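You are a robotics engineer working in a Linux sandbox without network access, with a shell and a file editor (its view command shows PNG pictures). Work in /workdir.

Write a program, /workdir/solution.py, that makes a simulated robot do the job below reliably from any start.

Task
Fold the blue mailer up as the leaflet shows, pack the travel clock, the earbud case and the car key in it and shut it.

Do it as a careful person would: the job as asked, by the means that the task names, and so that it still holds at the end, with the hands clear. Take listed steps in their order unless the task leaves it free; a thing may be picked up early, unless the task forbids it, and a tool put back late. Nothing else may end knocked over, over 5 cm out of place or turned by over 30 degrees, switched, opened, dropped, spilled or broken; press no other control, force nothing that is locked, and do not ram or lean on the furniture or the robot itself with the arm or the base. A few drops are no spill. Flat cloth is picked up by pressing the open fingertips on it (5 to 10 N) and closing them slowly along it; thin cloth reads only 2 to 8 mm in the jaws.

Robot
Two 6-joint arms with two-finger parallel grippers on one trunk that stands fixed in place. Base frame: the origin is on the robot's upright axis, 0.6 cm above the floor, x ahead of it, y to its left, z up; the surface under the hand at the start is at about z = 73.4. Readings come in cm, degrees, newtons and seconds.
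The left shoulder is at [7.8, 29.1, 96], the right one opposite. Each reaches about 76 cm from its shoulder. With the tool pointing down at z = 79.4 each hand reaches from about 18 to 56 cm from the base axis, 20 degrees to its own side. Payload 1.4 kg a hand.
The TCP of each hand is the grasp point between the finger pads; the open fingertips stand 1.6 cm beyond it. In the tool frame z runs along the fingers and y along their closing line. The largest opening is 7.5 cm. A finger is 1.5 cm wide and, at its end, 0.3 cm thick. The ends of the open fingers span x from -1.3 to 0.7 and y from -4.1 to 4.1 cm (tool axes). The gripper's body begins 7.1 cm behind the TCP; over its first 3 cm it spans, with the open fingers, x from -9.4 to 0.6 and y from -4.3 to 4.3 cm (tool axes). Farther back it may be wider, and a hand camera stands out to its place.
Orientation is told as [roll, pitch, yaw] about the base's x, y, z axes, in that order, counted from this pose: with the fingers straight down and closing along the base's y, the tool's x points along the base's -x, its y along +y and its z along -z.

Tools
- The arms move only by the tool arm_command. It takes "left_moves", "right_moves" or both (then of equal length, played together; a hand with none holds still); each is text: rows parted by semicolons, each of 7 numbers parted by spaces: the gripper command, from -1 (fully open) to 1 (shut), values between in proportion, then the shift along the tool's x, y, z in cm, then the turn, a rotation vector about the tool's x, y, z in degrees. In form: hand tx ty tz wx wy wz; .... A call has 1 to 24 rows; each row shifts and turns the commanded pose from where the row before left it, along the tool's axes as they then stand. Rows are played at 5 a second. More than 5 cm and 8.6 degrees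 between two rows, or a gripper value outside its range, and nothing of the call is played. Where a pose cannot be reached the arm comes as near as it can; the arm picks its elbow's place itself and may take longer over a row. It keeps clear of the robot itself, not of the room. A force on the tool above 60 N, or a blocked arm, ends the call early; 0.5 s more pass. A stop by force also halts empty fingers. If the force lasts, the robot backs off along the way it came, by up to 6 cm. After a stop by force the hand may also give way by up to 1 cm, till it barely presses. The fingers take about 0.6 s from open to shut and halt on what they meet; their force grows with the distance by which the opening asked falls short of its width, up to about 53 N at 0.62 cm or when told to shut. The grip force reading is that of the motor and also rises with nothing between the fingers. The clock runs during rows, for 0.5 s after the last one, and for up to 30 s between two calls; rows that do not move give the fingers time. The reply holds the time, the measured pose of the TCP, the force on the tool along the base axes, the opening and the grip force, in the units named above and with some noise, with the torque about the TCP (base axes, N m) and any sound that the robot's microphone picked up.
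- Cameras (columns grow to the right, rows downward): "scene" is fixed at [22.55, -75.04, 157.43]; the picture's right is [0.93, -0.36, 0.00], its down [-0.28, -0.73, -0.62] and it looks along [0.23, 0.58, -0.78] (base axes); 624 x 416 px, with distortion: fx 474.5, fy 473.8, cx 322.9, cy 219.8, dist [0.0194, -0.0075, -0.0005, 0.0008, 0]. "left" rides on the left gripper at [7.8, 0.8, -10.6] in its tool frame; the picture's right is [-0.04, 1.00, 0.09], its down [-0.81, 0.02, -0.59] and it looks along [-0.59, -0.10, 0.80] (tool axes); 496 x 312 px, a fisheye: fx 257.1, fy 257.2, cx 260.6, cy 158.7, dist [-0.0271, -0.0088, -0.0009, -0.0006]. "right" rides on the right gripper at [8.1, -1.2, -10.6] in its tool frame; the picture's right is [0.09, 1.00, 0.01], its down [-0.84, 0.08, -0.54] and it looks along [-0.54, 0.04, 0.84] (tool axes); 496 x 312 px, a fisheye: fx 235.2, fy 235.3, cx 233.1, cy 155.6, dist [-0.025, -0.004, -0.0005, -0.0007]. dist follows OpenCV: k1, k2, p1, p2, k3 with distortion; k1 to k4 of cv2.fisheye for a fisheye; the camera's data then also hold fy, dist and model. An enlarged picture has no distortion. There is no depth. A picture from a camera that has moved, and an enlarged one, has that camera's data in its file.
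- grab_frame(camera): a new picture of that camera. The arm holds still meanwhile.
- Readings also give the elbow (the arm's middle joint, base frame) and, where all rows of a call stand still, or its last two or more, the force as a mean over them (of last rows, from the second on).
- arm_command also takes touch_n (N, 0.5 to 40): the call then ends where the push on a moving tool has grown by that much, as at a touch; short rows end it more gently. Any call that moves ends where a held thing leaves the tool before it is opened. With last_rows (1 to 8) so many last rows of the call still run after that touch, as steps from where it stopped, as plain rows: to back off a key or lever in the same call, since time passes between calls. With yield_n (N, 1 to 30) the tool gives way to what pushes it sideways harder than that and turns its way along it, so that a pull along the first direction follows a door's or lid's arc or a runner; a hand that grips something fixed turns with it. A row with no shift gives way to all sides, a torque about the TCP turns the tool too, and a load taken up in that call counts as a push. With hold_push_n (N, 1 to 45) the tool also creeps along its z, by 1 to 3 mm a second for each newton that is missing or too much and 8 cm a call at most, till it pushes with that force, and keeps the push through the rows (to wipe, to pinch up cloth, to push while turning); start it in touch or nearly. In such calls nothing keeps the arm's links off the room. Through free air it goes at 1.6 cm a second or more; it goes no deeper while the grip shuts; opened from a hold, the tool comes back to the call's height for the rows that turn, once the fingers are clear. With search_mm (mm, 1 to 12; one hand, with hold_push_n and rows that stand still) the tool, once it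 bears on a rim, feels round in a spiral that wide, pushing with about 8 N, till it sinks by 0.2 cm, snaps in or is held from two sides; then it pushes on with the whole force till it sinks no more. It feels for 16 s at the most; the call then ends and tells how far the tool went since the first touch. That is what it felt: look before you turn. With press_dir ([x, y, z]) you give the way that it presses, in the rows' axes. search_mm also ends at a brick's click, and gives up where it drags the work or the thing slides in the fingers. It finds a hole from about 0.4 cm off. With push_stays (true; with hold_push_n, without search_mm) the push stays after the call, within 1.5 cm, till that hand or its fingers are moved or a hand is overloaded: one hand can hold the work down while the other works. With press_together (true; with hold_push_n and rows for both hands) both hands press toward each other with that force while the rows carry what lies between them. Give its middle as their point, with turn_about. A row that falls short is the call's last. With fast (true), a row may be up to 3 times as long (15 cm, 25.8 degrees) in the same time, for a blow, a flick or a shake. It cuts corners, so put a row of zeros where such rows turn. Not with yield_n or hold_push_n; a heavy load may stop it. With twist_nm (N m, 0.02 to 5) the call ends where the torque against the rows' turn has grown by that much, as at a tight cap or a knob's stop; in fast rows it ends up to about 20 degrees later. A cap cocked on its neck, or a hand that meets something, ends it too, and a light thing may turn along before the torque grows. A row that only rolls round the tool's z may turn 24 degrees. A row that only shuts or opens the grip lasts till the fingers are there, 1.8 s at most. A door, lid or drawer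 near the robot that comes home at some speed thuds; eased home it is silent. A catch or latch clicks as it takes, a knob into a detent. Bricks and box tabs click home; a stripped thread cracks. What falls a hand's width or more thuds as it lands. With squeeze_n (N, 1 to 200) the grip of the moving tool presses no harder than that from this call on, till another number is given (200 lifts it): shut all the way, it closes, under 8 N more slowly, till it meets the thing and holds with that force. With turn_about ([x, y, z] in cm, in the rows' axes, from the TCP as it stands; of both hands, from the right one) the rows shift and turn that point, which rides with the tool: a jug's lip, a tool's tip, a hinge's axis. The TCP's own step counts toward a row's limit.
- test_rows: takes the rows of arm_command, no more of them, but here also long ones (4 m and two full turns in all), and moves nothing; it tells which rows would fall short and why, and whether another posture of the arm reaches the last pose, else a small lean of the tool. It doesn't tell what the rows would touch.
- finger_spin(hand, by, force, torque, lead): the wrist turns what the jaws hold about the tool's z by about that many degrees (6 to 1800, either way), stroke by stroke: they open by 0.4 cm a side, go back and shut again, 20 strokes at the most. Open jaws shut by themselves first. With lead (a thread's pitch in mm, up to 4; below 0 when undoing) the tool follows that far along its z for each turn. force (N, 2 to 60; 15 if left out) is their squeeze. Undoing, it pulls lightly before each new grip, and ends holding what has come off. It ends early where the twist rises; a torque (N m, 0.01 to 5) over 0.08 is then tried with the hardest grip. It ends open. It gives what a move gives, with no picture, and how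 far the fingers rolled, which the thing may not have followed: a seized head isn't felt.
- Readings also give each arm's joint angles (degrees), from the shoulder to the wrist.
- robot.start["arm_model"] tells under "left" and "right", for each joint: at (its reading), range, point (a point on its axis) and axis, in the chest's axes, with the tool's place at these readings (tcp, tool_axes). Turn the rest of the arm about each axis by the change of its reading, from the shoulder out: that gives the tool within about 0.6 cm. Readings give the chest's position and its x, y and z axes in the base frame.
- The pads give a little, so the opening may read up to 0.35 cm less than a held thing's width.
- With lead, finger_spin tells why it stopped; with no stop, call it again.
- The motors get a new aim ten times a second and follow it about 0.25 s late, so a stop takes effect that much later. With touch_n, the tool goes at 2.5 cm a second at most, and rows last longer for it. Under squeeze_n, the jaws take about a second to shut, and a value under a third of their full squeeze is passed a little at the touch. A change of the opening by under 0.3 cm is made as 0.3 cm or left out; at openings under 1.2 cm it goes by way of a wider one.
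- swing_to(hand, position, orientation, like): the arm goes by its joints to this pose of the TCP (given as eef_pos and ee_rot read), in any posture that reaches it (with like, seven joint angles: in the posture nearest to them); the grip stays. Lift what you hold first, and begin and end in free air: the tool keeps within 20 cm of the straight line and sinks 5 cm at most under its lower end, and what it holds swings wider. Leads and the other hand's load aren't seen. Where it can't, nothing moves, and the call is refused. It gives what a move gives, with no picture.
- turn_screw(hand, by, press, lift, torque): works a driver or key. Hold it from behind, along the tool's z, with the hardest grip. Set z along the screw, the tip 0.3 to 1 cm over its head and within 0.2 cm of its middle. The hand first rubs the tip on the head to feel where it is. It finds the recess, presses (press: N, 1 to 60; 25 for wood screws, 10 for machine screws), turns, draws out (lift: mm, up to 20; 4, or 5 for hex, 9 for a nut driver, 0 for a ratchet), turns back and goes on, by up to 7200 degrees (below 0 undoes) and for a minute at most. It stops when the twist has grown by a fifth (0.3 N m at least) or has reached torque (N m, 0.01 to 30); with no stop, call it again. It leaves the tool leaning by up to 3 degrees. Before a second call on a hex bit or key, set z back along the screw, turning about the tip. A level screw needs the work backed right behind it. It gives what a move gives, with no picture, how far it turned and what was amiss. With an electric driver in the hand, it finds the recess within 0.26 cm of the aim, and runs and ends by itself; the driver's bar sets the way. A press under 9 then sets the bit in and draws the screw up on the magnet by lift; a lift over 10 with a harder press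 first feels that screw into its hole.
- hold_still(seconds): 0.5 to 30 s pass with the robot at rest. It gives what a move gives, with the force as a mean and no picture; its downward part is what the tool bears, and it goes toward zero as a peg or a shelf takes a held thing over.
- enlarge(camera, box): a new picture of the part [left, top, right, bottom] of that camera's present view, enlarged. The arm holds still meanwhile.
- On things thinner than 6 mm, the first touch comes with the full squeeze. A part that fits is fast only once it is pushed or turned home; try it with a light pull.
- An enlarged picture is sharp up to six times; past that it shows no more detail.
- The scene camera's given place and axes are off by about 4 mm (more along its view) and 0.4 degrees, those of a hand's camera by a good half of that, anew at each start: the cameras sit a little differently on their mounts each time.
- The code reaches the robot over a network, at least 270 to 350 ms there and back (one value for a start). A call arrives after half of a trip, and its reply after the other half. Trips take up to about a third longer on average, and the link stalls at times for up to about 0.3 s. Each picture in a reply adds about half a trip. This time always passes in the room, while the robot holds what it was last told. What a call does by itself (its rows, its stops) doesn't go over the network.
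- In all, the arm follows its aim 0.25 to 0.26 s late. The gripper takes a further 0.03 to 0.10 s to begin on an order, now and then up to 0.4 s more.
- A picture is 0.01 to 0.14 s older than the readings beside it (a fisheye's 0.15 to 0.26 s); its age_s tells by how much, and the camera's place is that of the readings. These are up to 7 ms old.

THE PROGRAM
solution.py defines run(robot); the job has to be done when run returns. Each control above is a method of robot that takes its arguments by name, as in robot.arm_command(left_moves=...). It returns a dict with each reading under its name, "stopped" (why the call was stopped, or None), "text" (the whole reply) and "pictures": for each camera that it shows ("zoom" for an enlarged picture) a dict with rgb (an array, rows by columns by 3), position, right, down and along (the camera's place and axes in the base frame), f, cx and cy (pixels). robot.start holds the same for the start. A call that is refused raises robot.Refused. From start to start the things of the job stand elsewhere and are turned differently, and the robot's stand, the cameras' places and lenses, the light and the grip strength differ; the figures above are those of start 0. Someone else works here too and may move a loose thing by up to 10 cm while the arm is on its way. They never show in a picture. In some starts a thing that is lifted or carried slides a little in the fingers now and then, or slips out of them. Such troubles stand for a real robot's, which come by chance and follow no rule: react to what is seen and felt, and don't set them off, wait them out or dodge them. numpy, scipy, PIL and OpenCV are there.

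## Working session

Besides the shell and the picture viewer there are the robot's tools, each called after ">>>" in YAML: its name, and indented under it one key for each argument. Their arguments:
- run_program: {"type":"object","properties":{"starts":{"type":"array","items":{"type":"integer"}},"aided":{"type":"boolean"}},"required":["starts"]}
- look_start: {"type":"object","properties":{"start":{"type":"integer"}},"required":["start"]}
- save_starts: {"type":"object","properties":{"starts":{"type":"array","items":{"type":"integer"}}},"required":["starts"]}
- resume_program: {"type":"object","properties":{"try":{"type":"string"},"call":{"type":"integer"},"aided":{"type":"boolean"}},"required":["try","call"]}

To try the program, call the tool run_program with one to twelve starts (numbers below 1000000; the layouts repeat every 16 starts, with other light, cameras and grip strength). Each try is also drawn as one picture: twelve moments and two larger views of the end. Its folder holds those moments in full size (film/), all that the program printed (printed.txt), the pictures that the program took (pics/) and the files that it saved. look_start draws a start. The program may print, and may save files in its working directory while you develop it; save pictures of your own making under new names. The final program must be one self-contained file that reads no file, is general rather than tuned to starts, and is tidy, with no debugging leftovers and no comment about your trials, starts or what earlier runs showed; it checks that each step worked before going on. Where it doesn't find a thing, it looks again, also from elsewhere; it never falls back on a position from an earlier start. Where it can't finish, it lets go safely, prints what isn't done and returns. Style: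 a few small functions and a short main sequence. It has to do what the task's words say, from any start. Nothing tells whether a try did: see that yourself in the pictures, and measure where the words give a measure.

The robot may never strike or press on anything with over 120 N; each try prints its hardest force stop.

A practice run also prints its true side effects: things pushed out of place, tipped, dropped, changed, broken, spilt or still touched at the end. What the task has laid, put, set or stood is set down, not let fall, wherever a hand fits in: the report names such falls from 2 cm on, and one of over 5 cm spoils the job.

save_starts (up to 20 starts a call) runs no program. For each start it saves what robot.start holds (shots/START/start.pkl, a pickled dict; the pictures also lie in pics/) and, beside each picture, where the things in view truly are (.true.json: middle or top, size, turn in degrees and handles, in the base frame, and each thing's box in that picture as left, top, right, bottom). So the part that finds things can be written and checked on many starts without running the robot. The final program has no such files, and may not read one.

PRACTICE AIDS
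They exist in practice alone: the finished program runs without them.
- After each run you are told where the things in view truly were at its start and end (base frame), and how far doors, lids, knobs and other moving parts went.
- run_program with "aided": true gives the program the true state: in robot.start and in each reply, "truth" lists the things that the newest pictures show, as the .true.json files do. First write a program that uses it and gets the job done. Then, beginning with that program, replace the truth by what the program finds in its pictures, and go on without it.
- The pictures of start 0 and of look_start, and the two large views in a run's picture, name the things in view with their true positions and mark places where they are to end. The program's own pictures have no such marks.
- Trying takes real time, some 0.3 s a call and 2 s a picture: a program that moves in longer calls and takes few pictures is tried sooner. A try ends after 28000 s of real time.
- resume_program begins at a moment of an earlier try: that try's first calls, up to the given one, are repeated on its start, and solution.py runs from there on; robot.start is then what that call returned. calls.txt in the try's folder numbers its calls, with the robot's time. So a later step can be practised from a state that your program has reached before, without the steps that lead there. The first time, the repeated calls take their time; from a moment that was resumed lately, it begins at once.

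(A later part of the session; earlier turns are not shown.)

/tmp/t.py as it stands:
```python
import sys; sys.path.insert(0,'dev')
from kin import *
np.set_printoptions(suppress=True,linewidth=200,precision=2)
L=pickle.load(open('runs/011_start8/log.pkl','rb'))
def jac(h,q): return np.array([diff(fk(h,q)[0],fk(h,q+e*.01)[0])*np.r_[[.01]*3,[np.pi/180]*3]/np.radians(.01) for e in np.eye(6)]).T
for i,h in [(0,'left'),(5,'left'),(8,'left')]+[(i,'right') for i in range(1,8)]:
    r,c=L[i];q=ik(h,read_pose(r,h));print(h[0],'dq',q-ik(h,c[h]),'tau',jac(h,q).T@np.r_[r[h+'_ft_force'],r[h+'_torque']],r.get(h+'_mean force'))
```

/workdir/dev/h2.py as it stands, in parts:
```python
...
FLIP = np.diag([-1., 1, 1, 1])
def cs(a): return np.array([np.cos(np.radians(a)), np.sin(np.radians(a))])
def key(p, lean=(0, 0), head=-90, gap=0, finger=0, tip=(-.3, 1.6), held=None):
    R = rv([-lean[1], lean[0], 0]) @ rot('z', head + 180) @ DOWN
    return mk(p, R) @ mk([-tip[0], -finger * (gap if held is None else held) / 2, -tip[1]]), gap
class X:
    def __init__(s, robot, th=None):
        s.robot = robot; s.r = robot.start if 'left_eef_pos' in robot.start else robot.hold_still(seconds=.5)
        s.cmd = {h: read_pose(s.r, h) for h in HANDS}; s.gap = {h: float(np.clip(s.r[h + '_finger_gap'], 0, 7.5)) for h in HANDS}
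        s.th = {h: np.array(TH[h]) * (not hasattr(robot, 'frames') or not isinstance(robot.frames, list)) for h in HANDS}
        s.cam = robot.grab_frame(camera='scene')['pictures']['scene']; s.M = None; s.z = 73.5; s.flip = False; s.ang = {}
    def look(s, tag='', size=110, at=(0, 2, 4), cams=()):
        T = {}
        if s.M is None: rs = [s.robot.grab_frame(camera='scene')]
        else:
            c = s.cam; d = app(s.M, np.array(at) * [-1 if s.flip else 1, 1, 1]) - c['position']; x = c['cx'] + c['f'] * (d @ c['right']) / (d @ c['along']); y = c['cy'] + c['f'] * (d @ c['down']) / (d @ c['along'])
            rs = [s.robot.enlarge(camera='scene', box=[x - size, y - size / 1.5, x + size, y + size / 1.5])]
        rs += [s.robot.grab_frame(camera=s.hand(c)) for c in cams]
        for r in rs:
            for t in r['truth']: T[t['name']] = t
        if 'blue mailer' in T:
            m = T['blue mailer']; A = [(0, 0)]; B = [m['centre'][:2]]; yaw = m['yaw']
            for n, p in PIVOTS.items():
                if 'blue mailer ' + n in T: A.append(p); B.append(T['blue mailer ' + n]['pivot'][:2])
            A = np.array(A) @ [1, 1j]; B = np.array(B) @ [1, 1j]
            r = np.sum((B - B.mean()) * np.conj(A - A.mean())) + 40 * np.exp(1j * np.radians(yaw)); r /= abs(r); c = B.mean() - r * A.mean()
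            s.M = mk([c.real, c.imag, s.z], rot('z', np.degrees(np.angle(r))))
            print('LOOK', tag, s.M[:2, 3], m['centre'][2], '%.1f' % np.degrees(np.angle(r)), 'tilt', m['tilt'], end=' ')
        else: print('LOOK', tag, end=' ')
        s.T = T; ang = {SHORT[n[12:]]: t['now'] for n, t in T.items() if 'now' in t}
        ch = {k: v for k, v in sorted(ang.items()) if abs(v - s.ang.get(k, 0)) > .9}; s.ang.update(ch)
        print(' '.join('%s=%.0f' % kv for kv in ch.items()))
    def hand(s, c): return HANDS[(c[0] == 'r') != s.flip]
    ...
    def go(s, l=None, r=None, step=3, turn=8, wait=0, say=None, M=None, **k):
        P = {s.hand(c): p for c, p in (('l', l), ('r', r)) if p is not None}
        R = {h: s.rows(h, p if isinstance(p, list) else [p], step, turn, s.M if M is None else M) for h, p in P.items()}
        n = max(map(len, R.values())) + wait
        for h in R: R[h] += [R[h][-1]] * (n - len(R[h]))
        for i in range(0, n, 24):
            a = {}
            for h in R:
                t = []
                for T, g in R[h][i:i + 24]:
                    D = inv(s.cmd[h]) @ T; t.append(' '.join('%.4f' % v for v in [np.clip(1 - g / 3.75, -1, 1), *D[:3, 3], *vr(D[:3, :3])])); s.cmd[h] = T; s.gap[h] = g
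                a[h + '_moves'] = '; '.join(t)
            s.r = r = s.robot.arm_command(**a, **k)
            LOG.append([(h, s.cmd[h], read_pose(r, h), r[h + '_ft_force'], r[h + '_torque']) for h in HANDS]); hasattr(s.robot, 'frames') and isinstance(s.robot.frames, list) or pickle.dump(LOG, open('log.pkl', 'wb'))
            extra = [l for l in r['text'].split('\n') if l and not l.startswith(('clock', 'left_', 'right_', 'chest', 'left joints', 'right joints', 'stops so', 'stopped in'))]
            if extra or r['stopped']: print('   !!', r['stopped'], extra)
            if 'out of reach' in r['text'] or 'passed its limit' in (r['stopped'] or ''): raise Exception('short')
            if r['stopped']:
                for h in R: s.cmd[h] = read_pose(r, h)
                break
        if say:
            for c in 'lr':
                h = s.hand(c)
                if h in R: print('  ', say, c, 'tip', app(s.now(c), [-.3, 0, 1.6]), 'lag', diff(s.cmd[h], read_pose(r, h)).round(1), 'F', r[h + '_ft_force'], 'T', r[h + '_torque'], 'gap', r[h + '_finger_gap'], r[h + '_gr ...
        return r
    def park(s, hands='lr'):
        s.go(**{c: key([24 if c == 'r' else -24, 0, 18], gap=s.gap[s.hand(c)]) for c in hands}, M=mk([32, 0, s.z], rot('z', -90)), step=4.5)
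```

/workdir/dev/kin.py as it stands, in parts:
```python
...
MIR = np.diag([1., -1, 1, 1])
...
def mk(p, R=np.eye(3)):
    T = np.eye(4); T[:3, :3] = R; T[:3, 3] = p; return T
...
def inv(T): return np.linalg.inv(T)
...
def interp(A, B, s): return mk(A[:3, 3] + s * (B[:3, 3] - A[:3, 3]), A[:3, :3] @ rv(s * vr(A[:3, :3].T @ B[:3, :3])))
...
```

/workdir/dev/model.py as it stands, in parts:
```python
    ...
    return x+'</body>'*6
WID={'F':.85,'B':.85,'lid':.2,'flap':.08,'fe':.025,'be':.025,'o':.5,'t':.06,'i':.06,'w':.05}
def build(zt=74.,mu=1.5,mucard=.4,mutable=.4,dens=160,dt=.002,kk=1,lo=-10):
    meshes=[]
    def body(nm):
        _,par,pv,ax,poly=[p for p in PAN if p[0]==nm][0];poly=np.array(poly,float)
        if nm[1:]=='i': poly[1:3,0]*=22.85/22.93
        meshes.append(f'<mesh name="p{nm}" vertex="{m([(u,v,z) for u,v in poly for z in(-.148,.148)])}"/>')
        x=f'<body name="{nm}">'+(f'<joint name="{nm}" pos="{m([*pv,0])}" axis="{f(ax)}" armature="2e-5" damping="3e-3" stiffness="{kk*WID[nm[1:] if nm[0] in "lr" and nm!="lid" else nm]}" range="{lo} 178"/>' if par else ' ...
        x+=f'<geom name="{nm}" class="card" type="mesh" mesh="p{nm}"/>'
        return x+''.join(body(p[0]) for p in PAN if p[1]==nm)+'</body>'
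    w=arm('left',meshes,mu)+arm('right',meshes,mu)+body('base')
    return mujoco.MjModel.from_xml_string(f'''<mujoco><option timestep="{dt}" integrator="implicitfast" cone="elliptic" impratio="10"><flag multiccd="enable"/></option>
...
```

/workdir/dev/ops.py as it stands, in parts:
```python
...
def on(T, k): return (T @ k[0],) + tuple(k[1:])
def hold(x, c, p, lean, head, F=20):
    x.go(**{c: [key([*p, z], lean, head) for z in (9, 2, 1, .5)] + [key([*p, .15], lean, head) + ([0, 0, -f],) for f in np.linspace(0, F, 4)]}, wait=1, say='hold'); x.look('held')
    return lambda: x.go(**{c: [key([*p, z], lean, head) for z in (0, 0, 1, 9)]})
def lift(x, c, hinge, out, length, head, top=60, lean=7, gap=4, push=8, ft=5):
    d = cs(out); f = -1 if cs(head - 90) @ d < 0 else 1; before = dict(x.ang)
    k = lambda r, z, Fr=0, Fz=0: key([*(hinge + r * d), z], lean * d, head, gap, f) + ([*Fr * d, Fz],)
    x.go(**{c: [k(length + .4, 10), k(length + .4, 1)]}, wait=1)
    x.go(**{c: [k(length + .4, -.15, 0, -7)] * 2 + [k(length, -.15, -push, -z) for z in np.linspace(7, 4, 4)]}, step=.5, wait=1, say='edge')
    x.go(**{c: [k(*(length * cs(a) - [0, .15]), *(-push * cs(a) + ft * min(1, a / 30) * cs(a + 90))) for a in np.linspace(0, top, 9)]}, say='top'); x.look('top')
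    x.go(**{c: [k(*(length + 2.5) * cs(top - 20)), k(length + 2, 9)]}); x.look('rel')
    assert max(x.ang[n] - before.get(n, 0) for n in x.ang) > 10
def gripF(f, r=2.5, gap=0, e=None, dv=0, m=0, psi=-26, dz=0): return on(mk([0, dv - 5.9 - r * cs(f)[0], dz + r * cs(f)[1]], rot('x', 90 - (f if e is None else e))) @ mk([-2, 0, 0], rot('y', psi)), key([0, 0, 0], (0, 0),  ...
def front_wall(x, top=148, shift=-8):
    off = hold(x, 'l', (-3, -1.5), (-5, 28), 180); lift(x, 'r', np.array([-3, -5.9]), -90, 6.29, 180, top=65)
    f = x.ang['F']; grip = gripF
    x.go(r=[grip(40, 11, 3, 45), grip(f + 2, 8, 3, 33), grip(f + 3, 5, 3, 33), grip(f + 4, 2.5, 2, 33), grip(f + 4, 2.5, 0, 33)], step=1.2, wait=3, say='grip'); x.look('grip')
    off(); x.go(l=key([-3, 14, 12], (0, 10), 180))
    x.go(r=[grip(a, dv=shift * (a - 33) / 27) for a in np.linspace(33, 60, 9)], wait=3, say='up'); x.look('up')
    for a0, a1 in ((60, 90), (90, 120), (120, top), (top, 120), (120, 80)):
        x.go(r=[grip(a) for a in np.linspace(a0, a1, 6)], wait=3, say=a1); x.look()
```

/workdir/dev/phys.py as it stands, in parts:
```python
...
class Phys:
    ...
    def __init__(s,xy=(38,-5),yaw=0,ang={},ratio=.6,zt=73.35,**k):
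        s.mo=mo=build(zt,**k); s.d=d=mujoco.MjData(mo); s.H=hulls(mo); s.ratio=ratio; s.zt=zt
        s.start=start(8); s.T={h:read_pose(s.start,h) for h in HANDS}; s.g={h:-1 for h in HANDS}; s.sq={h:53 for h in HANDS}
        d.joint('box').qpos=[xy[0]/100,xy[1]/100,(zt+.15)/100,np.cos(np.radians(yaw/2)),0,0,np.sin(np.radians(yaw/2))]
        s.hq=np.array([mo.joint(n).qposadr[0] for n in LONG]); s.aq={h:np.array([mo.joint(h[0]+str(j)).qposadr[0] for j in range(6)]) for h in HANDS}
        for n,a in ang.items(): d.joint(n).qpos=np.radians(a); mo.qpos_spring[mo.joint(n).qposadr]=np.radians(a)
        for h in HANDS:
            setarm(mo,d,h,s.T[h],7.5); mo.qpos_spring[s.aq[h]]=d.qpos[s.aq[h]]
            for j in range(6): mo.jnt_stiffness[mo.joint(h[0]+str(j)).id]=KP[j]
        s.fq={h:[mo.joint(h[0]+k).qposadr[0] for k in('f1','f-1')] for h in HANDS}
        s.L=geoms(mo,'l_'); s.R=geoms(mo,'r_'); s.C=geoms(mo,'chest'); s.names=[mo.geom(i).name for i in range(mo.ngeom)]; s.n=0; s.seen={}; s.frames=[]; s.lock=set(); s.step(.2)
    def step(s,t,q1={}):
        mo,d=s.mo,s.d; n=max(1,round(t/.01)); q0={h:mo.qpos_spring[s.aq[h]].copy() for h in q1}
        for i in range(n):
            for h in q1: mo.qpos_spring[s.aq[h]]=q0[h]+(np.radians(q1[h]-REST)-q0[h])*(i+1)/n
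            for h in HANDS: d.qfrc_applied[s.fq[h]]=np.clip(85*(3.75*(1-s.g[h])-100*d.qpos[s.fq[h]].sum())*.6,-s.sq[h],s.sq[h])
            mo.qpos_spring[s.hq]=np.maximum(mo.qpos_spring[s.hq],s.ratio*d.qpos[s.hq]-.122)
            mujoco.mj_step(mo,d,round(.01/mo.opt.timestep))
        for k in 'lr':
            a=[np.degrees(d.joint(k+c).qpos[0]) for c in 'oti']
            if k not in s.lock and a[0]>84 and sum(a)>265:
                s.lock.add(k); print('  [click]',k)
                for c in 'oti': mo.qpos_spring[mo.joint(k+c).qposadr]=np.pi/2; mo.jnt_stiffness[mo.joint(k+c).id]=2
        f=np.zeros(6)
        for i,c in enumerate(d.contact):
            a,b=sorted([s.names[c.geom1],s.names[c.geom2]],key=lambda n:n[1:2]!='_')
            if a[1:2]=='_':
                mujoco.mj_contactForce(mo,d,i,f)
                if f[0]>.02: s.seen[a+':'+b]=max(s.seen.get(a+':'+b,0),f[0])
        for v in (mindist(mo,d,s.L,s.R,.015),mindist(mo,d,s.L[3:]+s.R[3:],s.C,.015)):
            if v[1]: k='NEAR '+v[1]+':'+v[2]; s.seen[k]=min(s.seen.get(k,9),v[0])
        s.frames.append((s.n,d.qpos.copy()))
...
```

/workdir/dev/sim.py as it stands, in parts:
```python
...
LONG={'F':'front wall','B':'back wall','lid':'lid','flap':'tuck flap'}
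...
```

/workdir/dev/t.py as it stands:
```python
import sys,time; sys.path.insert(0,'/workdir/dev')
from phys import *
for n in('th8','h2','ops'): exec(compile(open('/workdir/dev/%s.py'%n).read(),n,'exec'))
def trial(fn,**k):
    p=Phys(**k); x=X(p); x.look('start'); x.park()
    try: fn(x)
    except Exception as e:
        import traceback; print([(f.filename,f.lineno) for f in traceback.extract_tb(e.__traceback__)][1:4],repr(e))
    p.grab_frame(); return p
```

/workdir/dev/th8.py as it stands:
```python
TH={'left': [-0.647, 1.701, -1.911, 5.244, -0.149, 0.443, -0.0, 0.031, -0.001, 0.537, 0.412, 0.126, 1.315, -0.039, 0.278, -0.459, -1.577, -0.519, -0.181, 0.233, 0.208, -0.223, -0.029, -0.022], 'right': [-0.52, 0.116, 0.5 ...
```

>>> resume_program:
  try: "021_start8"
  call: 17
  aided: true

```text
start 8: the program ran to its end; ended at 76 s after 22 calls; force stops 0; side effects: lp box front is still touched; picture: runs/031_start8/film.png
truly, at the start (base frame, cm): blue mailer middle [40.1, 9.6, 73.5], turned -112.0 degrees; travel clock middle [52.6, 41.3, 74.2], turned -87.0 degrees; blue mailer inside top [40.5, 9.4, 73.7], turned -112.0 degrees; earbud case middle [25.8, 42.6, 74.5], turned -94.0 degrees; car key middle [44.0, -30.2, 74.2], turned -148.0 degrees; blue mailer left front ear middle [36.5, 24.2, 73.5], turned to -0.0 degrees (shut 90.0, open 0.0); blue mailer left wall top middle [46.4, 24.8, 73.5], turned to 0.0 degrees (shut 90.0, open 0.0); blue mailer left inner wall middle [47.7, 28.0, 73.5], turned to 0.0 degrees (shut 90.0, open 0.0); blue mailer left outer wall middle [45.1, 21.6, 73.5], turned to -0.0 degrees (shut 90.0, open 0.0); blue mailer front wall middle [31.8, 13.0, 73.5], turned to 0.0 degrees (shut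 90.0, open 0.0); blue mailer left back ear middle [53.0, 17.4, 73.5], turned to 0.0 degrees (shut 90.0, open 0.0); blue mailer right inner wall middle [32.6, -8.9, 73.5], turned to 0.0 degrees (shut 90.0, open 0.0); blue mailer right front ear middle [27.3, 1.7, 73.5], turned to -0.0 degrees (shut 90.0, open 0.0); blue mailer back wall middle [48.5, 6.1, 73.5], turned to -0.0 degrees (shut 90.0, open 0.0); blue mailer right wall top middle [33.9, -5.7, 73.5], turned to 0.0 degrees (shut 90.0, open 0.0); blue mailer right outer wall middle [35.2, -2.5, 73.5], turned to -0.0 degrees (shut 90.0, open 0.0)
truly, at the end (base frame, cm): blue mailer middle [40.8, 11.4, 73.7], turned -178.0 degrees; travel clock middle [52.6, 41.3, 74.2], turned -87.0 degrees; blue mailer inside top [40.8, 10.9, 73.8], turned -178.0 degrees; earbud case middle [25.8, 42.6, 74.5], turned -94.0 degrees; car key middle [44.0, -30.2, 74.2], turned -148.0 degrees; blue mailer front wall middle [40.7, 14.8, 75.7], turned to 141.2 degrees (shut 90.0, open 0.0); blue mailer right outer wall middle [27.8, 11.0, 73.7], turned to 0.1 degrees (shut 90.0, open 0.0); blue mailer back wall middle [41.0, 2.3, 73.5], turned to 1.4 degrees (shut 90.0, open 0.0); blue mailer right wall top middle [24.3, 10.9, 73.7], turned to 0.0 degrees (shut 90.0, open 0.0); blue mailer lid middle [41.2, -6.6, 73.5], turned to 0.0 degrees (shut 90.0, open 0.0); blue mailer right lid wing middle [30.2, -6.9, 73.5], turned to 0.0 degrees (shut 90.0, open 0.0); blue mailer right back ear middle [28.9, 2.1, 73.5], turned to 0.0 degrees (shut 90.0, open 0.0); blue mailer tuck flap middle [41.5, -15.1, 73.5], turned to -0.0 degrees (shut 90.0, open 0.0); blue mailer left front ear middle [52.7, 15.4, 75.9], turned to -7.3 degrees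 (shut 90.0, open 0.0); blue mailer left outer wall middle [53.7, 11.7, 73.7], turned to 0.0 degrees (shut 90.0, open 0.0); blue mailer right inner wall middle [20.8, 10.8, 73.7], turned to 0.0 degrees (shut 90.0, open 0.0)
truly, parts that move: blue mailer left front ear turns from 90 (shut) to 0 (open) degrees: -0 at the start, -7.3 to -0 on the way, -7.3 at the end; blue mailer left wall top turns from 90 (shut) to 0 (open) degrees: 0 at the start, 0 to 0 on the way, 0 at the end; blue mailer left inner wall turns from 90 (shut) to 0 (open) degrees: 0 at the start, 0 to 0 on the way, 0 at the end; blue mailer left outer wall turns from 90 (shut) to 0 (open) degrees: -0 at the start, -0 to 0.8 on the way, 0 at the end; blue mailer front wall turns from 90 (shut) to 0 (open) degrees: 0 at the start, 0 to 141.2 on the way, 141.2 at the end; blue mailer left back ear turns from 90 (shut) to 0 (open) degrees: 0 at the start, 0 to 0 on the way, 0 at the end; blue mailer right inner wall turns from 90 (shut) to 0 (open) degrees: 0 at the start, 0 to 0 on the way, 0 at the end; blue mailer right front ear turns from 90 (shut) to 0 (open) degrees: -0 at the start, -6.2 to -0 on the way, -6.2 at the end
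LOOK  [39.   4.7] 73.5 -177.1 tilt 0 
LOOK  [39.   4.7] 73.5 -177.1 tilt 0 
   hold l tip [-3.4  -0.89 -0.43] lag [ 0.9  3.4  2.6 10.3  0.4 -0.4] F [0.7, -3.6, 25.9] T [0.17, 0.07, 0.11] gap 0.0 35.7
LOOK held [39.    4.68] 73.5 -177.3 tilt 0 
   edge r tip [-2.93 -9.62  0.16] lag [-0.9  2.2 -0.4  5.8  1.5  0.1] F [-0.1, 7.7, 4.5] T [0.23, -0.02, 0.01] gap 4.06 3.3
   top r tip [-3.05 -6.7   5.63] lag [-1.1  2.9 -0.5  6.8  2.1 -0.2] F [-0.9, 7.3, 4.9] T [0.25, 0.0, 0.01] gap 4.1 3.6
LOOK top [39.    4.68] 73.5 -177.3 tilt 0 F=58
LOOK rel [39.    4.68] 73.5 -177.3 tilt 0 F=27
   grip r tip [-1.96 -8.42  1.1 ] lag [ 0.   0.4 -0.2  0.1  0.   0.8] F [-1.2, 3.7, 0.5] T [0.03, -0.09, -0.05] gap 0.22 50.5
LOOK grip [39.    4.68] 73.5 -177.3 tilt 0 F=34
   up r tip [ -1.74 -14.59   2.58] lag [ 0.2 -0.5  0.4 -3.1 -0.8 -0.3] F [0.0, -1.2, 0.0] T [-0.28, -0.05, -0.03] gap 0.22 50.7
LOOK up [38.56 11.32] 73.6 -178.5 tilt 1 F=56
   90 r tip [-1.47 -5.11  3.05] lag [ 0.5 -0.7  0.6 -3.1 -1.1 -0.2] F [-5.2, 1.5, 20.9] T [-0.17, 0.35, -0.09] gap 0.22 50.6
LOOK  [39.12 10.38] 73.5 -179.1 tilt 0 F=86
   120 r tip [-1.41 -4.38  2.71] lag [ 0.6 -0.2  0.6 -1.1 -1.5  0. ] F [2.2, -6.2, 15.8] T [-0.02, 0.99, 0.42] gap 0.22 50.9
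LOOK  [39.9  10.52] 73.5 -179.1 tilt 0 F=119
   !! None ['left hand out of reach, approached as far as the arm can: row 6 (row 6: the arm would meet the other arm; short by 0.3 cm and 4.0 degrees)']
Exception('short')
```

```bash
cd /workdir/dev && find ../runs/031_start8 -name '*.pkl'; cat ../runs/031_start8/calls.txt | cut -c1-60 | sed -n '15,45p' | tr '\n' '|'
```

```text
../runs/031_start8/log.pkl
15 29.2 s enlarge|16 31.4 s arm_command|17 34.9 s arm_command|18 35.2 s grab_frame|19 35.6 s grab_frame|20 36.1 s enlarge|21 41.2 s arm_command|22 41.6 s enlarge|23 44.2 s arm_command|24 48.4 s arm_command|25 51.0 s arm_command|26 51.4 s enlarge|27 53.3 s arm_command|28 53.6 s enlarge|29 59.0 s arm_command|30 59.3 s enlarge|31 61.6 s arm_command|32 63.7 s arm_command|33 66.9 s arm_command|34 67.2 s enlarge|35 70.0 s arm_command|36 70.3 s enlarge|37 73.1 s arm_command|38 73.4 s enlarge|39 75.6 s arm_command|
```

```bash
cd /workdir/dev && python3 - <<'E'
s=open('h2.py').read()
s=s.replace("""        s.robot = robot; s.r = robot.start if""","""        s.real = not isinstance(getattr(robot, '__dict__', {}).get('frames'), list); s.robot = robot = Counted(robot)
        if RESUME and s.real: s.__dict__.update(pickle.loads(RESUME)); robot.n = s.n; return
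        s.r = robot.start if""")
s=s.replace("(not hasattr(robot, 'frames') or not isinstance(robot.frames, list))","s.real").replace("hasattr(s.robot, 'frames') and isinstance(s.robot.frames, list) or pickle","s.real and pickle")
s=s.replace("class X:","""class Counted:
    def __init__(s, r): s.r = r; s.start = r.start; s.n = 0
    def __getattr__(s, k):
        def f(**a): s.n += 1; return getattr(s.r, k)(**a)
        return f
STATES = {}
class X:""")
s=s.replace("""        print(' '.join('%s=%.0f' % kv for kv in ch.items()))""","""        s.n = s.robot.n; print(' '.join('%s=%.0f' % kv for kv in ch.items()), '#%d' % s.n)
        if s.real:
            s.cam.pop('rgb', 0); s.r = {k: v for k, v in s.r.items() if k not in ('pictures', 'truth', 'text')}
            STATES[s.n] = pickle.dumps({k: v for k, v in s.__dict__.items() if k not in ('robot', 'T')}); pickle.dump(STATES, open('states.pkl', 'wb'))""")
open('h2.py','w').write(s)
open('t.py','a').write('RESUME=None\n')
E
cat > mk.sh <<'E'
#!/bin/sh
# mk.sh [RUN CALL]
cd /workdir
python3 -c "
import sys,glob,pickle
print('RESUME =',pickle.load(open(glob.glob('runs/%s*/states.pkl'%sys.argv[1])[0],'rb'))[int(sys.argv[2])] if sys.argv[1:] else None)" "$@" > /tmp/state.py
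cat /tmp/state.py dev/kin.py dev/th8.py dev/h2.py dev/ops.py - > solution.py
cat >> solution.py <<'F'
def run(robot):
    try: main(X(robot))
    except Exception as e:
        import traceback; print(repr(e), [f.line[:70] for f in traceback.extract_tb(e.__traceback__)[1:-1]])
F
E
sed -i 's/x.go(l=key(\[-3, 14, 12\], (0, 10), 180))/x.go(l=key([-3, 24, 12], (0, 10), 180))/' ops.py
cat > /tmp/m.py <<'E'
def probe(x):
    x.go(r=gripF(80, dz=6), wait=3, say='air'); x.look('air')
    x.go(r=gripF(55, dz=3), wait=3, say='air'); x.look('air')
    x.go(r=gripF(35, dz=1), wait=3, say='air'); x.look('air')
    x.go(r=[gripF(a, dz=.3) for a in (50, 65, 80)], wait=1); x.look('down')
    x.go(r=[gripF(80, 2.5, 4)] * 3 + [gripF(80, 9, 4)]); x.look('free')
def main(x):
    x.look(); x.flip = x.real; x.look()
    front_wall(x, 152); probe(x)
    off = hold(x, 'r', (-3, 14), (-5, -28), 180); lift(x, 'l', np.array([-3, 23.67]), 90, 5.76, 180, ft=1, push=5); off()
    x.park(); x.look('end')
E
./mk.sh < /tmp/m.py; python3 - <<'E' | cut -c1-130 | grep -v '^    .f' | tail -n 22
from t import *
exec(open('/tmp/m.py').read())
p=trial(main,xy=(39,-4.7),yaw=-3,ang=dict(ri=61))
E
```

```text
LOOK start [39.  -4.7] 73.5 -3.0 tilt 0 ri=61 #2
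LOOK  [39.  -4.7] 73.5 -3.0 tilt 0  #4
LOOK  [39.  -4.7] 73.5 -3.0 tilt 0  #5
   hold l tip [-3.18 -1.31  0.3 ] lag [  1.3  -4.1   3.6 -11.9  -0.5   0.3] F  T [0.0, 0.02, -0.02] gap -0.04 -2.0
LOOK held [39.01 -4.77] 73.51 -3.0 tilt 0  #7
   edge r tip [ -3.21 -10.16   0.13] lag [-1.3 -2.7 -0.3 -7.4  2.4  0.8] F  T [0.02, -0.01, 0.01] gap 4.07 3.3
   top r tip [-1.79 -3.24  6.15] lag [ 0.1  0.2  0.1  0.7 -0.5  0.8] F  T [0.02, -0.01, 0.01] gap 4.0 0.0
LOOK top [39.04 -4.72] 73.51 -3.0 tilt 0 F=8 #11
LOOK rel [39.04 -4.71] 73.51 -3.0 tilt 0  #13
[('<string>', 9), ('ops', 21), ('ops', 18)] AssertionError()
```

>>> resume_program:
  try: "021_start8"
  call: 17
  aided: true

```text
start 8: the program ran to its end; ended at 112 s after 45 calls; force stops 0; side effects: lp box lid is still touched; picture: runs/032_start8/film.png
truly, at the start (base frame, cm): blue mailer middle [40.1, 9.6, 73.5], turned -112.0 degrees; travel clock middle [52.6, 41.3, 74.2], turned -87.0 degrees; blue mailer inside top [40.5, 9.4, 73.7], turned -112.0 degrees; earbud case middle [25.8, 42.6, 74.5], turned -94.0 degrees; car key middle [44.0, -30.2, 74.2], turned -148.0 degrees; blue mailer left front ear middle [36.5, 24.2, 73.5], turned to -0.0 degrees (shut 90.0, open 0.0); blue mailer left wall top middle [46.4, 24.8, 73.5], turned to 0.0 degrees (shut 90.0, open 0.0); blue mailer left inner wall middle [47.7, 28.0, 73.5], turned to 0.0 degrees (shut 90.0, open 0.0); blue mailer left outer wall middle [45.1, 21.6, 73.5], turned to -0.0 degrees (shut 90.0, open 0.0); blue mailer front wall middle [31.8, 13.0, 73.5], turned to 0.0 degrees (shut 90.0, open 0.0); blue mailer left back ear middle [53.0, 17.4, 73.5], turned to 0.0 degrees (shut 90.0, open 0.0); blue mailer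 right inner wall middle [32.6, -8.9, 73.5], turned to 0.0 degrees (shut 90.0, open 0.0); blue mailer right front ear middle [27.3, 1.7, 73.5], turned to -0.0 degrees (shut 90.0, open 0.0); blue mailer back wall middle [48.5, 6.1, 73.5], turned to -0.0 degrees (shut 90.0, open 0.0); blue mailer right wall top middle [33.9, -5.7, 73.5], turned to 0.0 degrees (shut 90.0, open 0.0); blue mailer right outer wall middle [35.2, -2.5, 73.5], turned to -0.0 degrees (shut 90.0, open 0.0)
truly, at the end (base frame, cm): blue mailer middle [42.3, 12.5, 73.5], turned -179.0 degrees; travel clock middle [52.6, 41.3, 74.2], turned -87.0 degrees; blue mailer inside top [42.3, 12.1, 73.7], turned -179.0 degrees; earbud case middle [25.8, 42.6, 74.5], turned -94.0 degrees; car key middle [44.0, -30.2, 74.2], turned -148.0 degrees; blue mailer back wall middle [42.4, 3.4, 73.5], turned to -0.2 degrees (shut 90.0, open 0.0); blue mailer lid middle [42.6, -5.4, 73.5], turned to 0.2 degrees (shut 90.0, open 0.0); blue mailer right lid wing middle [31.6, -5.7, 73.5], turned to 0.2 degrees (shut 90.0, open 0.0); blue mailer right back ear middle [30.3, 3.4, 73.5], turned to 0.3 degrees (shut 90.0, open 0.0); blue mailer tuck flap middle [42.8, -14.0, 73.5], turned to -0.0 degrees (shut 90.0, open 0.0); blue mailer left lid wing middle [53.6, -5.3, 73.5], turned to 0.4 degrees (shut 90.0, open 0.0); blue mailer right outer wall middle [29.3, 12.3, 73.5], turned to 0.5 degrees (shut 90.0, open 0.0); blue mailer left back ear middle [54.5, 3.8, 73.5], turned to 0.4 degrees (shut 90.0, open 0.0); blue mailer right wall top middle [25.8, 12.2, 73.6], turned to 0.0 degrees (shut 90.0, open 0.0); blue mailer front wall middle [42.1, 19.1, 76.6], turned to 76.9 degrees (shut 90.0, open 0.0); blue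 mailer left outer wall middle [55.3, 12.8, 73.5], turned to 0.6 degrees (shut 90.0, open 0.0)
truly, parts that move: blue mailer left front ear turns from 90 (shut) to 0 (open) degrees: -0 at the start, -18.2 to -0 on the way, -4.9 at the end; blue mailer left wall top turns from 90 (shut) to 0 (open) degrees: 0 at the start, 0 to 0 on the way, 0 at the end; blue mailer left inner wall turns from 90 (shut) to 0 (open) degrees: 0 at the start, 0 to 0 on the way, 0 at the end; blue mailer left outer wall turns from 90 (shut) to 0 (open) degrees: -0 at the start, -0 to 0.9 on the way, 0.6 at the end; blue mailer front wall turns from 90 (shut) to 0 (open) degrees: 0 at the start, 0 to 145.9 on the way, 76.9 at the end; blue mailer left back ear turns from 90 (shut) to 0 (open) degrees: 0 at the start, 0 to 0.4 on the way, 0.4 at the end; blue mailer right inner wall turns from 90 (shut) to 0 (open) degrees: 0 at the start, 0 to 0 on the way, 0 at the end; blue mailer right front ear turns from 90 (shut) to 0 (open) degrees: -0 at the start, -18.2 to -0 on the way, -6.5 at the end
  0.3  0.   0.8] F [-1.2, 2.1, -0.7] T [0.02, -0.1, -0.08] gap 0.22 51.1
LOOK grip [39.    4.68] 73.5 -177.3 tilt 0 F=34 #13
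   up r tip [ -1.75 -14.61   2.59] lag [ 0.2 -0.5  0.4 -3.  -0.8 -0.2] F [0.1, -0.1, -0.3] T [-0.26, -0.03, -0.04] gap 0.22 50.5
LOOK up [38.64 11.38] 73.6 -178.5 tilt 1 F=56 #17
   90 r tip [-1.54 -5.16  3.04] lag [ 0.5 -0.6  0.6 -3.3 -1.  -0.1] F [-5.7, 0.6, 21.4] T [-0.14, 0.31, -0.08] gap 0.22 51.0
LOOK  [39.2  10.42] 73.5 -179.1 tilt 0 F=86 #19
   120 r tip [-1.5 -4.3  2.7] lag [ 0.5 -0.3  0.6 -1.3 -1.4 -0.2] F [-4.0, -5.2, 14.6] T [-0.05, -0.04, -0.06] gap 0.22 51.5
LOOK  [39.9  10.48] 73.5 -179.1 tilt 0 F=118 #21
   152 r tip [-1.59 -3.92  2.35] lag [ 0.4  0.2  1.1  0.3 -1.7  0.3] F [-1.1, -1.8, 11.6] T [-1.01, -0.14, 0.1] gap 0.29 50.7
LOOK  [40.74 11.42] 73.9 -178.6 tilt 4 B=4 F=146 lfe=-18 rfe=-18 #23
   120 r tip [-1.63 -5.09  2.7 ] lag [ 0.3  0.4  0.5  0.8 -1.6  0.2] F [2.3, -2.8, 9.5] T [0.02, 0.6, 0.28] gap 0.22 51.2
LOOK  [41.26 12.5 ] 73.5 -178.3 tilt 0 B=-0 F=121 lfe=-8 rfe=-8 #25
   80 r tip [-1.56 -6.9   2.94] lag [ 0.4  0.6  0.5  0.5 -1.   0.6] F [-9.1, 5.0, 27.8] T [0.15, 0.0, -0.03] gap 0.22 51.3
LOOK  [41.82 13.22] 73.5 -178.0 tilt 0 F=81 #27
   air r tip [-2.   -6.71  8.12] lag [-0.   0.4 -0.3 -0.7  0.2  0.5] F [-0.1, -0.4, -1.3] T [-0.02, -0.05, 0.02] gap 0.22 51.3
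LOOK air [41.7  13.46] 77.3 -178.0 tilt 7 F=72 #29
   air r tip [-1.97 -7.65  4.84] lag [ 0.   0.3 -0.2  0.4 -0.1  1. ] F [-0.3, 0.7, -0.6] T [0.03, -0.01, -0.03] gap 0.22 50.9
LOOK air [41.66 13.3 ] 75.3 -177.7 tilt 3 F=53 #31
   air r tip [-2.01 -8.5   2.1 ] lag [-0.   0.5 -0.3  0.6  0.1  0.8] F [-1.3, 0.3, 1.5] T [0.11, 0.01, 0.05] gap 0.22 51.4
LOOK air [41.5 12.9] 73.9 -178.2 tilt 1 F=36 lfe=-6 #33
LOOK down [42.24 12.42] 73.5 -178.6 tilt 0 F=78 lfe=-5 rfe=-6 #35
LOOK free [42.24 12.42] 73.5 -178.6 tilt 0 F=77 #37
   hold r tip [-3.46 13.09 -0.48] lag [  1.9  -3.5   3.  -11.8  -2.3   0.6] F [2.3, -0.9, 25.6] T [-0.07, 0.15, 0.0] gap 0.0 38.1
LOOK held [42.24 12.42] 73.5 -178.6 tilt 0  #39
   edge l tip [-2.84 27.43  0.09] lag [-0.4 -1.8  0.1 -4.6  0.5  0.9] F [-1.2, -5.2, 6.0] T [-0.24, -0.01, 0.03] gap 4.1 2.5
   top l tip [-2.93 26.07  4.53] lag [-0.4 -2.7 -0.2 -6.8  0.3  1.7] F [0.2, -9.7, -2.0] T [-0.06, -0.06, 0.03] gap 4.13 3.9
LOOK top [42.24 12.42] 73.5 -178.6 tilt 0 flap=15 lid=10 #43
LOOK rel [42.26 12.5 ] 73.5 -178.8 tilt 0 flap=-0 lid=0 #45
AssertionError() ["off = hold(x, 'r', (-3, 14), (-5, -28), 180); lift(x, 'l', np.array([-"]
```

```bash
cd /workdir/dev && python3 - <<'E'
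s=open('model.py').read()
s=s.replace("WID={'F':.85,'B':.85,'lid':.2,'flap':.08,'fe':.025,'be':.025,'o':.5,'t':.06,'i':.06,'w':.05}","WID={'F':19,'B':19,'lid':17.5,'flap':16.5,'fe':5.8,'be':5.8,'o':12,'t':11.3,'i':11.3,'w':10.5}").replace("kk=1,lo=-10","kk=.065,lo=-90").replace("dens=160","dens=160")
open('model.py','w').write(s)
s=open('phys.py').read()
s=s.replace("            mo.qpos_spring[s.hq]=np.maximum(mo.qpos_spring[s.hq],s.ratio*d.qpos[s.hq]-.122)\n","""            q=d.qpos[s.hq]; s.mx=np.maximum(s.mx,q); s.mn=np.minimum(s.mn,q); m=np.maximum(s.mx,-s.mn)
            mo.qpos_spring[s.hq]=s.ratio*np.where(s.mx>=-s.mn,s.mx-.2,s.mn+.2); mo.jnt_stiffness[s.hj]=s.k0*.2/(m-s.ratio*(m-.2))*np.interp(m,[1,2.5],[1,.6])
""")
s=s.replace("        for n,a in ang.items(): d.joint(n).qpos","        s.hj=np.array([mo.joint(n).id for n in LONG]); s.k0=mo.jnt_stiffness[s.hj].copy(); a0=np.radians([ang.get(n,0) for n in LONG])/ratio; s.mx=.2+np.maximum(a0,0); s.mn=-.2+np.minimum(a0,0)\n        for n,a in ang.items(): d.joint(n).qpos")
open('phys.py','w').write(s)
E
cat >> ops.py <<'E'
def carry(x, k, goal, c='r'):
    m = FLIP if x.flip else np.eye(4)
    if x.flip: goal = MIR @ goal @ FLIP
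    x.go(**{c: [on(m @ inv(x.M) @ interp(x.M, goal, s) @ m, k) for s in np.linspace(0, 1, 9)[1:]]}, step=2, turn=5, wait=1, say='carry'); x.M = goal; x.look('carried')
def gripL(b, l, e, r=2.5, gap=0, f=None): return key([-1, *([5.9, 0] + 6.31 * cs(b) + 11.46 * cs(b + l) + r * cs(e if f is None else f))], (-5, 90 - e), 185, gap)
def take_flap(x):
    if x.real: off = hold(x, 'r', (-3, 20), (-12, -22), 180); lift(x, 'l', np.array([-3, 23.67]), 90, 5.76, 180, top=65)
    f = x.ang['flap']; g = lambda f, r, gap, e: gripL(0, 0, e, r, gap, f)
    x.go(l=[g(40, 11, 3, 45), g(f + 2, 7.5, 3, 33), g(f + 3, 5, 3, 33), g(f + 4, 2.5, 2, 33), g(f + 4, 2.5, 0, 33)], step=1.2, wait=3, say='grip'); x.look('grip')
    if x.real: off()
def back_wall(x):
    off = hold(x, 'r', (-3, 1), (-5, -28), 180, F=14)
    for b0, b1 in ((0, 25), (25, 60), (60, 105)):
        x.go(l=[gripL(b, 0, 33 + .6 * b) for b in np.linspace(b0, b1, 7)], step=2, say=b1); x.look()
    off(); x.go(r=key([-3, -28, 12], (0, -28), 180)); x.look('off')
    x.go(l=[gripL(b, 0, 98) for b in np.linspace(105, 148, 7)], step=2, say='top'); x.look()
E
cat > /tmp/m.py <<'E'
def main(x):
    if x.real:
        x.robot.n += 17
        carry(x, gripF(80, dz=.5), mk([38, -2, x.z]))
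        x.go(r=[gripF(80, 2.5, 4)] * 3 + [gripF(80, 11, 4)]); x.look('free')
    take_flap(x); carry(x, gripL(0, 2, 40), mk([38, 5, x.z]), 'l'); back_wall(x)
    for l in (-20, -45, -70): x.go(l=gripL(140, l, 90), step=1.5, say=l); x.look()
    x.go(l=gripL(82, -35, 70), step=1.5, say='back'); x.look()
E
./mk.sh 032 35 < /tmp/m.py; python3 - <<'E' | cut -c1-130 | tail -n 32
from t import *
exec(open('/tmp/m.py').read())
p=trial(main,xy=(38,-2),yaw=0,ang=dict(ri=61,F=77,flap=27))
E
```

```text
LOOK start [38. -2.] 73.5 -0.0 tilt 0 F=77 flap=27 ri=61 #2
   grip l tip [-0.8  25.78  1.35] lag [ 0.2 -0.   0.1 -0.4 -1.1 -0.2] F  T [0.0, 0.02, -0.02] gap 0.29 14.8
    [f34] l_fing+0:flap=11.7 l_fing-0:flap=17.8
LOOK grip [39.88 -1.79] 73.58 2.3 tilt 0 flap=32 #6
   carry l tip [-1.28 32.42  2.05] lag [ 0.3 -0.   0.  -0.3 -0.8  0.2] F  T [0.0, 0.02, -0.02] gap 0.28 14.6
    [f45] l_fing+0:flap=7.2 l_fing-0:flap=7.5 l_fing+1:flap=0.2
LOOK carried [40.56  5.35] 73.51 3.7 tilt 0 flap=36 lid=2 #8
   hold r tip [-3.2   0.78  0.3 ] lag [ 0.8  2.7  2.7  8.1 -0.  -0. ] F  T [0.02, -0.01, 0.01] gap -0.03 -1.4
    [f67] l_fing+0:flap=10.1 l_fing+1:flap=11.4 l_fing-0:flap=17.5 l_fing-1:flap=0.5 r_fing-0:base=17.0
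LOOK held [40.66  5.39] 73.51 4.4 tilt 0  #10
   25 l tip [-1.63 23.71  9.03] lag [-0.6 -0.  -0.3  0.6 -0.5 -2.7] F  T [0.0, 0.02, -0.02] gap 0.24 12.6
    [f76] l_fing+0:flap=16.7 l_fing+1:flap=6.9 l_fing-0:flap=12.9 r_fing-0:base=25.6 l_fing-1:flap=2.7 r_plate:F=0.1
LOOK  [40.99  5.64] 73.5 5.3 tilt 0 B=21 F=76 flap=21 lid=6 #12
   60 l tip [-1.43 16.33 17.22] lag [-0.5  0.6 -0.5  2.   0.  -3.3] F  T [0.0, 0.02, -0.02] gap 0.28 14.6
    [f90] l_fing+0:flap=10.2 l_fing-0:flap=10.9 r_fing-0:base=18.1 r_plate:F=0.1
LOOK  [41.36  5.61] 73.51 6.2 tilt 0 B=53 F=77 flap=12 #14
   105 l tip [-1.54  2.6  20.  ] lag [-0.7  1.4  0.3  3.3  1.7 -4.6] F  T [0.0, 0.02, -0.02] gap 0.29 14.7
    [f104] l_fing+0:flap=15.1 l_fing-0:flap=15.5 r_fing-0:base=15.4
LOOK  [41.38  5.59] 73.51 6.5 tilt 0 B=98 flap=-1 lid=3 #16
    [f123] l_fing+0:flap=11.5 l_fing-0:flap=14.7 r_fing-0:base=8.3 NEAR l_fing-2:r_j5=1.2 NEAR l_plate:r_j5=0.0 r_fing+0:lid=1.8 l
LOOK off [44.29 -5.95] 74.13 11.4 tilt 6 B=59 flap=30 lid=1 #19
   margin left -67.6 (18, [48.0, 105.0, -46.0, 125.0, 98.0, 65.0]) 19
[('<string>', 6), ('ops', 43), ('h2', 68)] Exception('unreachable')
```

```bash
cd /workdir/dev && cat >> ops.py <<'E'
def back_wall(x):
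    hold(x, 'r', (-3, .5), (-5, -28), 180, F=14)
    for b0, b1 in ((0, 25), (25, 60), (60, 95)):
        x.go(l=[gripL(b, 0, 33 + .35 * b) + ([0, *(1.3 * cs(b + 90) - b / 14 * cs(b))],) for b in np.linspace(b0, b1, 7)], step=2, say=b1); x.look()
    x.go(r=[key([-3, v, z], (-5, -28), 180) for v, z in ((.5, 0), (.5, 1), (-3, 8), (-25, 12))]); x.look('off')
    x.go(l=[on(mk([0, (b - 95) / 12, 0]), gripL(b, 0, b * .8 - 12)) + ([0, -max(0, 115 - b) / 10, -3 - max(0, 115 - b) / 5],) for b in np.linspace(95, 146, 9)], step=2, say='top'); x.look()
E
sed -i 's/gripL(140, l, 90)/gripL(140, l, 110 + l * .6)/' /tmp/m.py
./mk.sh 032 35 < /tmp/m.py; python3 - <<'E' | cut -c1-130 | tail -n 22
from t import *
exec(open('/tmp/m.py').read())
p=trial(main,xy=(38,-2),yaw=0,ang=dict(ri=61,F=77,flap=27))
E
```

```text
   grip l tip [-0.8  25.78  1.35] lag [ 0.2 -0.   0.1 -0.4 -1.1 -0.2] F  T [0.0, 0.02, -0.02] gap 0.29 14.8
    [f34] l_fing+0:flap=11.7 l_fing-0:flap=17.8
LOOK grip [39.88 -1.79] 73.58 2.3 tilt 0 flap=32 #6
   carry l tip [-1.28 32.42  2.05] lag [ 0.3 -0.   0.  -0.3 -0.8  0.2] F  T [0.0, 0.02, -0.02] gap 0.28 14.6
    [f45] l_fing+0:flap=7.2 l_fing-0:flap=7.5 l_fing+1:flap=0.2
LOOK carried [40.56  5.35] 73.51 3.7 tilt 0 flap=36 lid=2 #8
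   hold r tip [-3.26 -0.88  0.28] lag [ 0.8  1.5  2.7  5.1  0.3 -1.1] F  T [0.02, -0.01, 0.01] gap -0.02 -1.0
    [f67] l_fing+0:flap=4.6 l_fing+1:flap=11.4 l_fing-0:flap=17.5 l_fing-1:flap=0.5 r_plate:F=16.2 r_fing-0:base=15.9
LOOK held [40.64  5.43] 73.5 4.5 tilt 0 F=69 #10
   25 l tip [-1.65 23.88  8.84] lag [-0.5  0.5 -0.8  2.6 -1.5 -3.4] F  T [0.0, 0.02, -0.02] gap 0.29 14.6
    [f76] l_fing+0:flap=16.1 l_fing+1:flap=9.4 l_fing-0:flap=13.0 r_plate:F=13.9 r_fing-0:base=20.7 l_fing-1:flap=0.3
LOOK  [40.67  5.64] 73.51 4.7 tilt 0 B=20 flap=16 lid=6 #12
   60 l tip [-1.61 16.97 16.67] lag [-0.6  1.  -0.7  3.4 -0.8 -3.2] F  T [0.0, 0.02, -0.02] gap 0.28 14.5
    [f84] l_fing+0:flap=10.5 l_fing+1:flap=2.8 l_fing-0:flap=12.6 l_fing-1:flap=0.5 r_plate:F=18.8 r_fing-0:base=14.2
LOOK  [40.66  5.7 ] 73.51 4.9 tilt 0 B=54 flap=-2 lid=4 #14
   95 l tip [-1.57  6.2  19.82] lag [-0.4  0.1  0.7 -0.6 -0.9 -3.6] F  T [0.0, 0.02, -0.02] gap 0.29 14.9
    [f92] l_fing+0:flap=9.6 l_fing+1:flap=3.4 l_fing-0:flap=13.9 l_fing-1:flap=7.7 r_plate:F=15.6 r_fing-0:base=11.4
LOOK  [40.64  5.73] 73.51 5.0 tilt 0 B=92 flap=-24 lid=-0 #16
    [f107] l_fing+0:flap=8.6 l_fing+1:flap=1.8 l_fing-0:flap=13.8 l_fing-1:flap=2.9 r_plate:F=3.0 r_fing-0:base=14.3
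LOOK off [43.22 -4.85] 75.02 9.2 tilt 11 B=43 F=77 flap=17 lid=-2 #18
   margin left -52.9 (13, [48.0, 97.0, -31.0, 123.0, 102.0, 63.0]) 14
[('<string>', 6), ('ops', 49), ('h2', 68)] Exception('unreachable')
```

```bash
cd /workdir/dev && cat >> ops.py <<'E'
def back_wall(x):
    off = hold(x, 'r', (-3, 1.5), (-5, -16), 180, F=10)
    x.go(l=[gripL(b, 0, 33 + .35 * b) + ([0, *(1.3 * cs(b + 90))],) for b in np.linspace(0, 62, 9)], step=2, say='B'); x.look()
    off(); G = lambda *a: gripF(*a, psi=-8)
    x.go(r=[G(78, 10, 4), G(78, 2.5, 4), G(78)], wait=3, say='grip'); x.go(r=[G(a) for a in (65, 55, 45)]); x.look('F')
    for b0, b1 in ((62, 110), (110, 146)):
        x.go(l=[gripL(b, 0, 28 + .45 * b) + ([0, *(1.3 * cs(b + 90) - [0, 4])],) for b in np.linspace(b0, b1, 7)], step=2, say=b1); x.look()
    return G
E
sed -i 's/mk(\[38, 5, x.z\])/mk([37, 3, x.z])/' /tmp/m.py; sed -i 's/\*\.6,-s.sq/*1.5,-s.sq/' phys.py
./mk.sh 032 35 < /tmp/m.py; python3 - <<'E' | cut -c1-130 | tail -n 26
from t import *
exec(open('/tmp/m.py').read())
p=trial(main,xy=(38,-2),yaw=0,ang=dict(ri=61,F=77,flap=27))
E
```

```text
LOOK start [38. -2.] 73.5 -0.0 tilt 0 F=77 flap=27 ri=61 #2
   grip l tip [-0.78 25.73  1.41] lag [ 0.2 -0.1  0.1 -0.6 -1.3 -0.2] F  T [0.0, 0.02, -0.02] gap 0.05 19.1
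    [f34] l_fing+0:flap=24.3 l_fing-0:flap=37.1
LOOK grip [39.5  -1.86] 73.66 1.4 tilt 1 flap=32 ro=1 #6
   carry l tip [-2.6  30.44  2.08] lag [ 0.1 -0.1  0.1 -0.4 -0.4  0.2] F  T [0.0, 0.02, -0.02] gap 0.24 12.8
    [f45] l_fing+0:flap=22.9 l_fing-0:flap=165.5 l_fing+1:flap=24.4 l_fing-1:flap=85.6
LOOK carried [39.78  3.35] 73.7 4.2 tilt 0 flap=37 lid=2 ro=-1 #8
   hold r tip [-2.84  1.45  0.27] lag [ 0.6  1.5  1.4  4.1 -0.5 -0.5] F  T [0.02, -0.01, 0.01] gap -0.01 -1.0
    [f66] l_fing+1:flap=36.7 l_fing-0:flap=199.2 l_fing-1:flap=98.4 l_fing+0:flap=19.6 r_fing-0:base=11.5
LOOK held [40.07  3.32] 73.5 4.9 tilt 0 B=1 flap=36 #10
   B l tip [-0.89 16.4  17.2 ] lag [ 0.   1.  -0.8  3.8 -1.8 -2.1] F  T [0.0, 0.02, -0.02] gap 0.15 21.3
    [f85] l_fing+0:flap=44.7 l_fing-0:flap=34.9 l_fing-1:flap=2.6 r_fing-0:base=31.5 l_fing+1:flap=4.2
LOOK  [41.32  1.73] 73.51 5.6 tilt 0 B=51 flap=1 lid=5 ro=0 #12
   grip r tip [-2.01 -6.36  2.51] lag [-0.   0.1  0.1  0.2  0.1 -0.1] F  T [0.02, -0.01, 0.01] gap 0.32 -53.0
    [f111] l_fing+0:flap=38.4 l_fing-0:flap=38.3 r_fing-0:base=6.1 r_fing-2:F=1.1
LOOK F [42.07 -1.66] 76.03 6.5 tilt 22 B=19 F=59 flap=15 lid=-3 ro=1 #16
   110 l tip [-1.2   2.2  18.76] lag [-0.5  1.7  0.1  4.   0.4 -1.1] F  T [0.0, 0.02, -0.02] gap 0.23 9.5
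    [f127] l_fing+0:flap=22.5 l_fing-0:flap=43.3 r_plate:F=8.3 r_fing-2:F=3.7 l_fing+1:flap=25.6 r_fing+0:B=2.0
LOOK  [ 45.18 -11.92] 73.51 10.0 tilt 0 B=64 F=132 flap=11 lid=6 ro=0 #18
   margin left -84.3 (14, [50.0, 113.0, -62.0, 129.0, 96.0, 66.0]) 15
[('<string>', 6), ('ops', 56), ('h2', 68)] Exception('unreachable')
```

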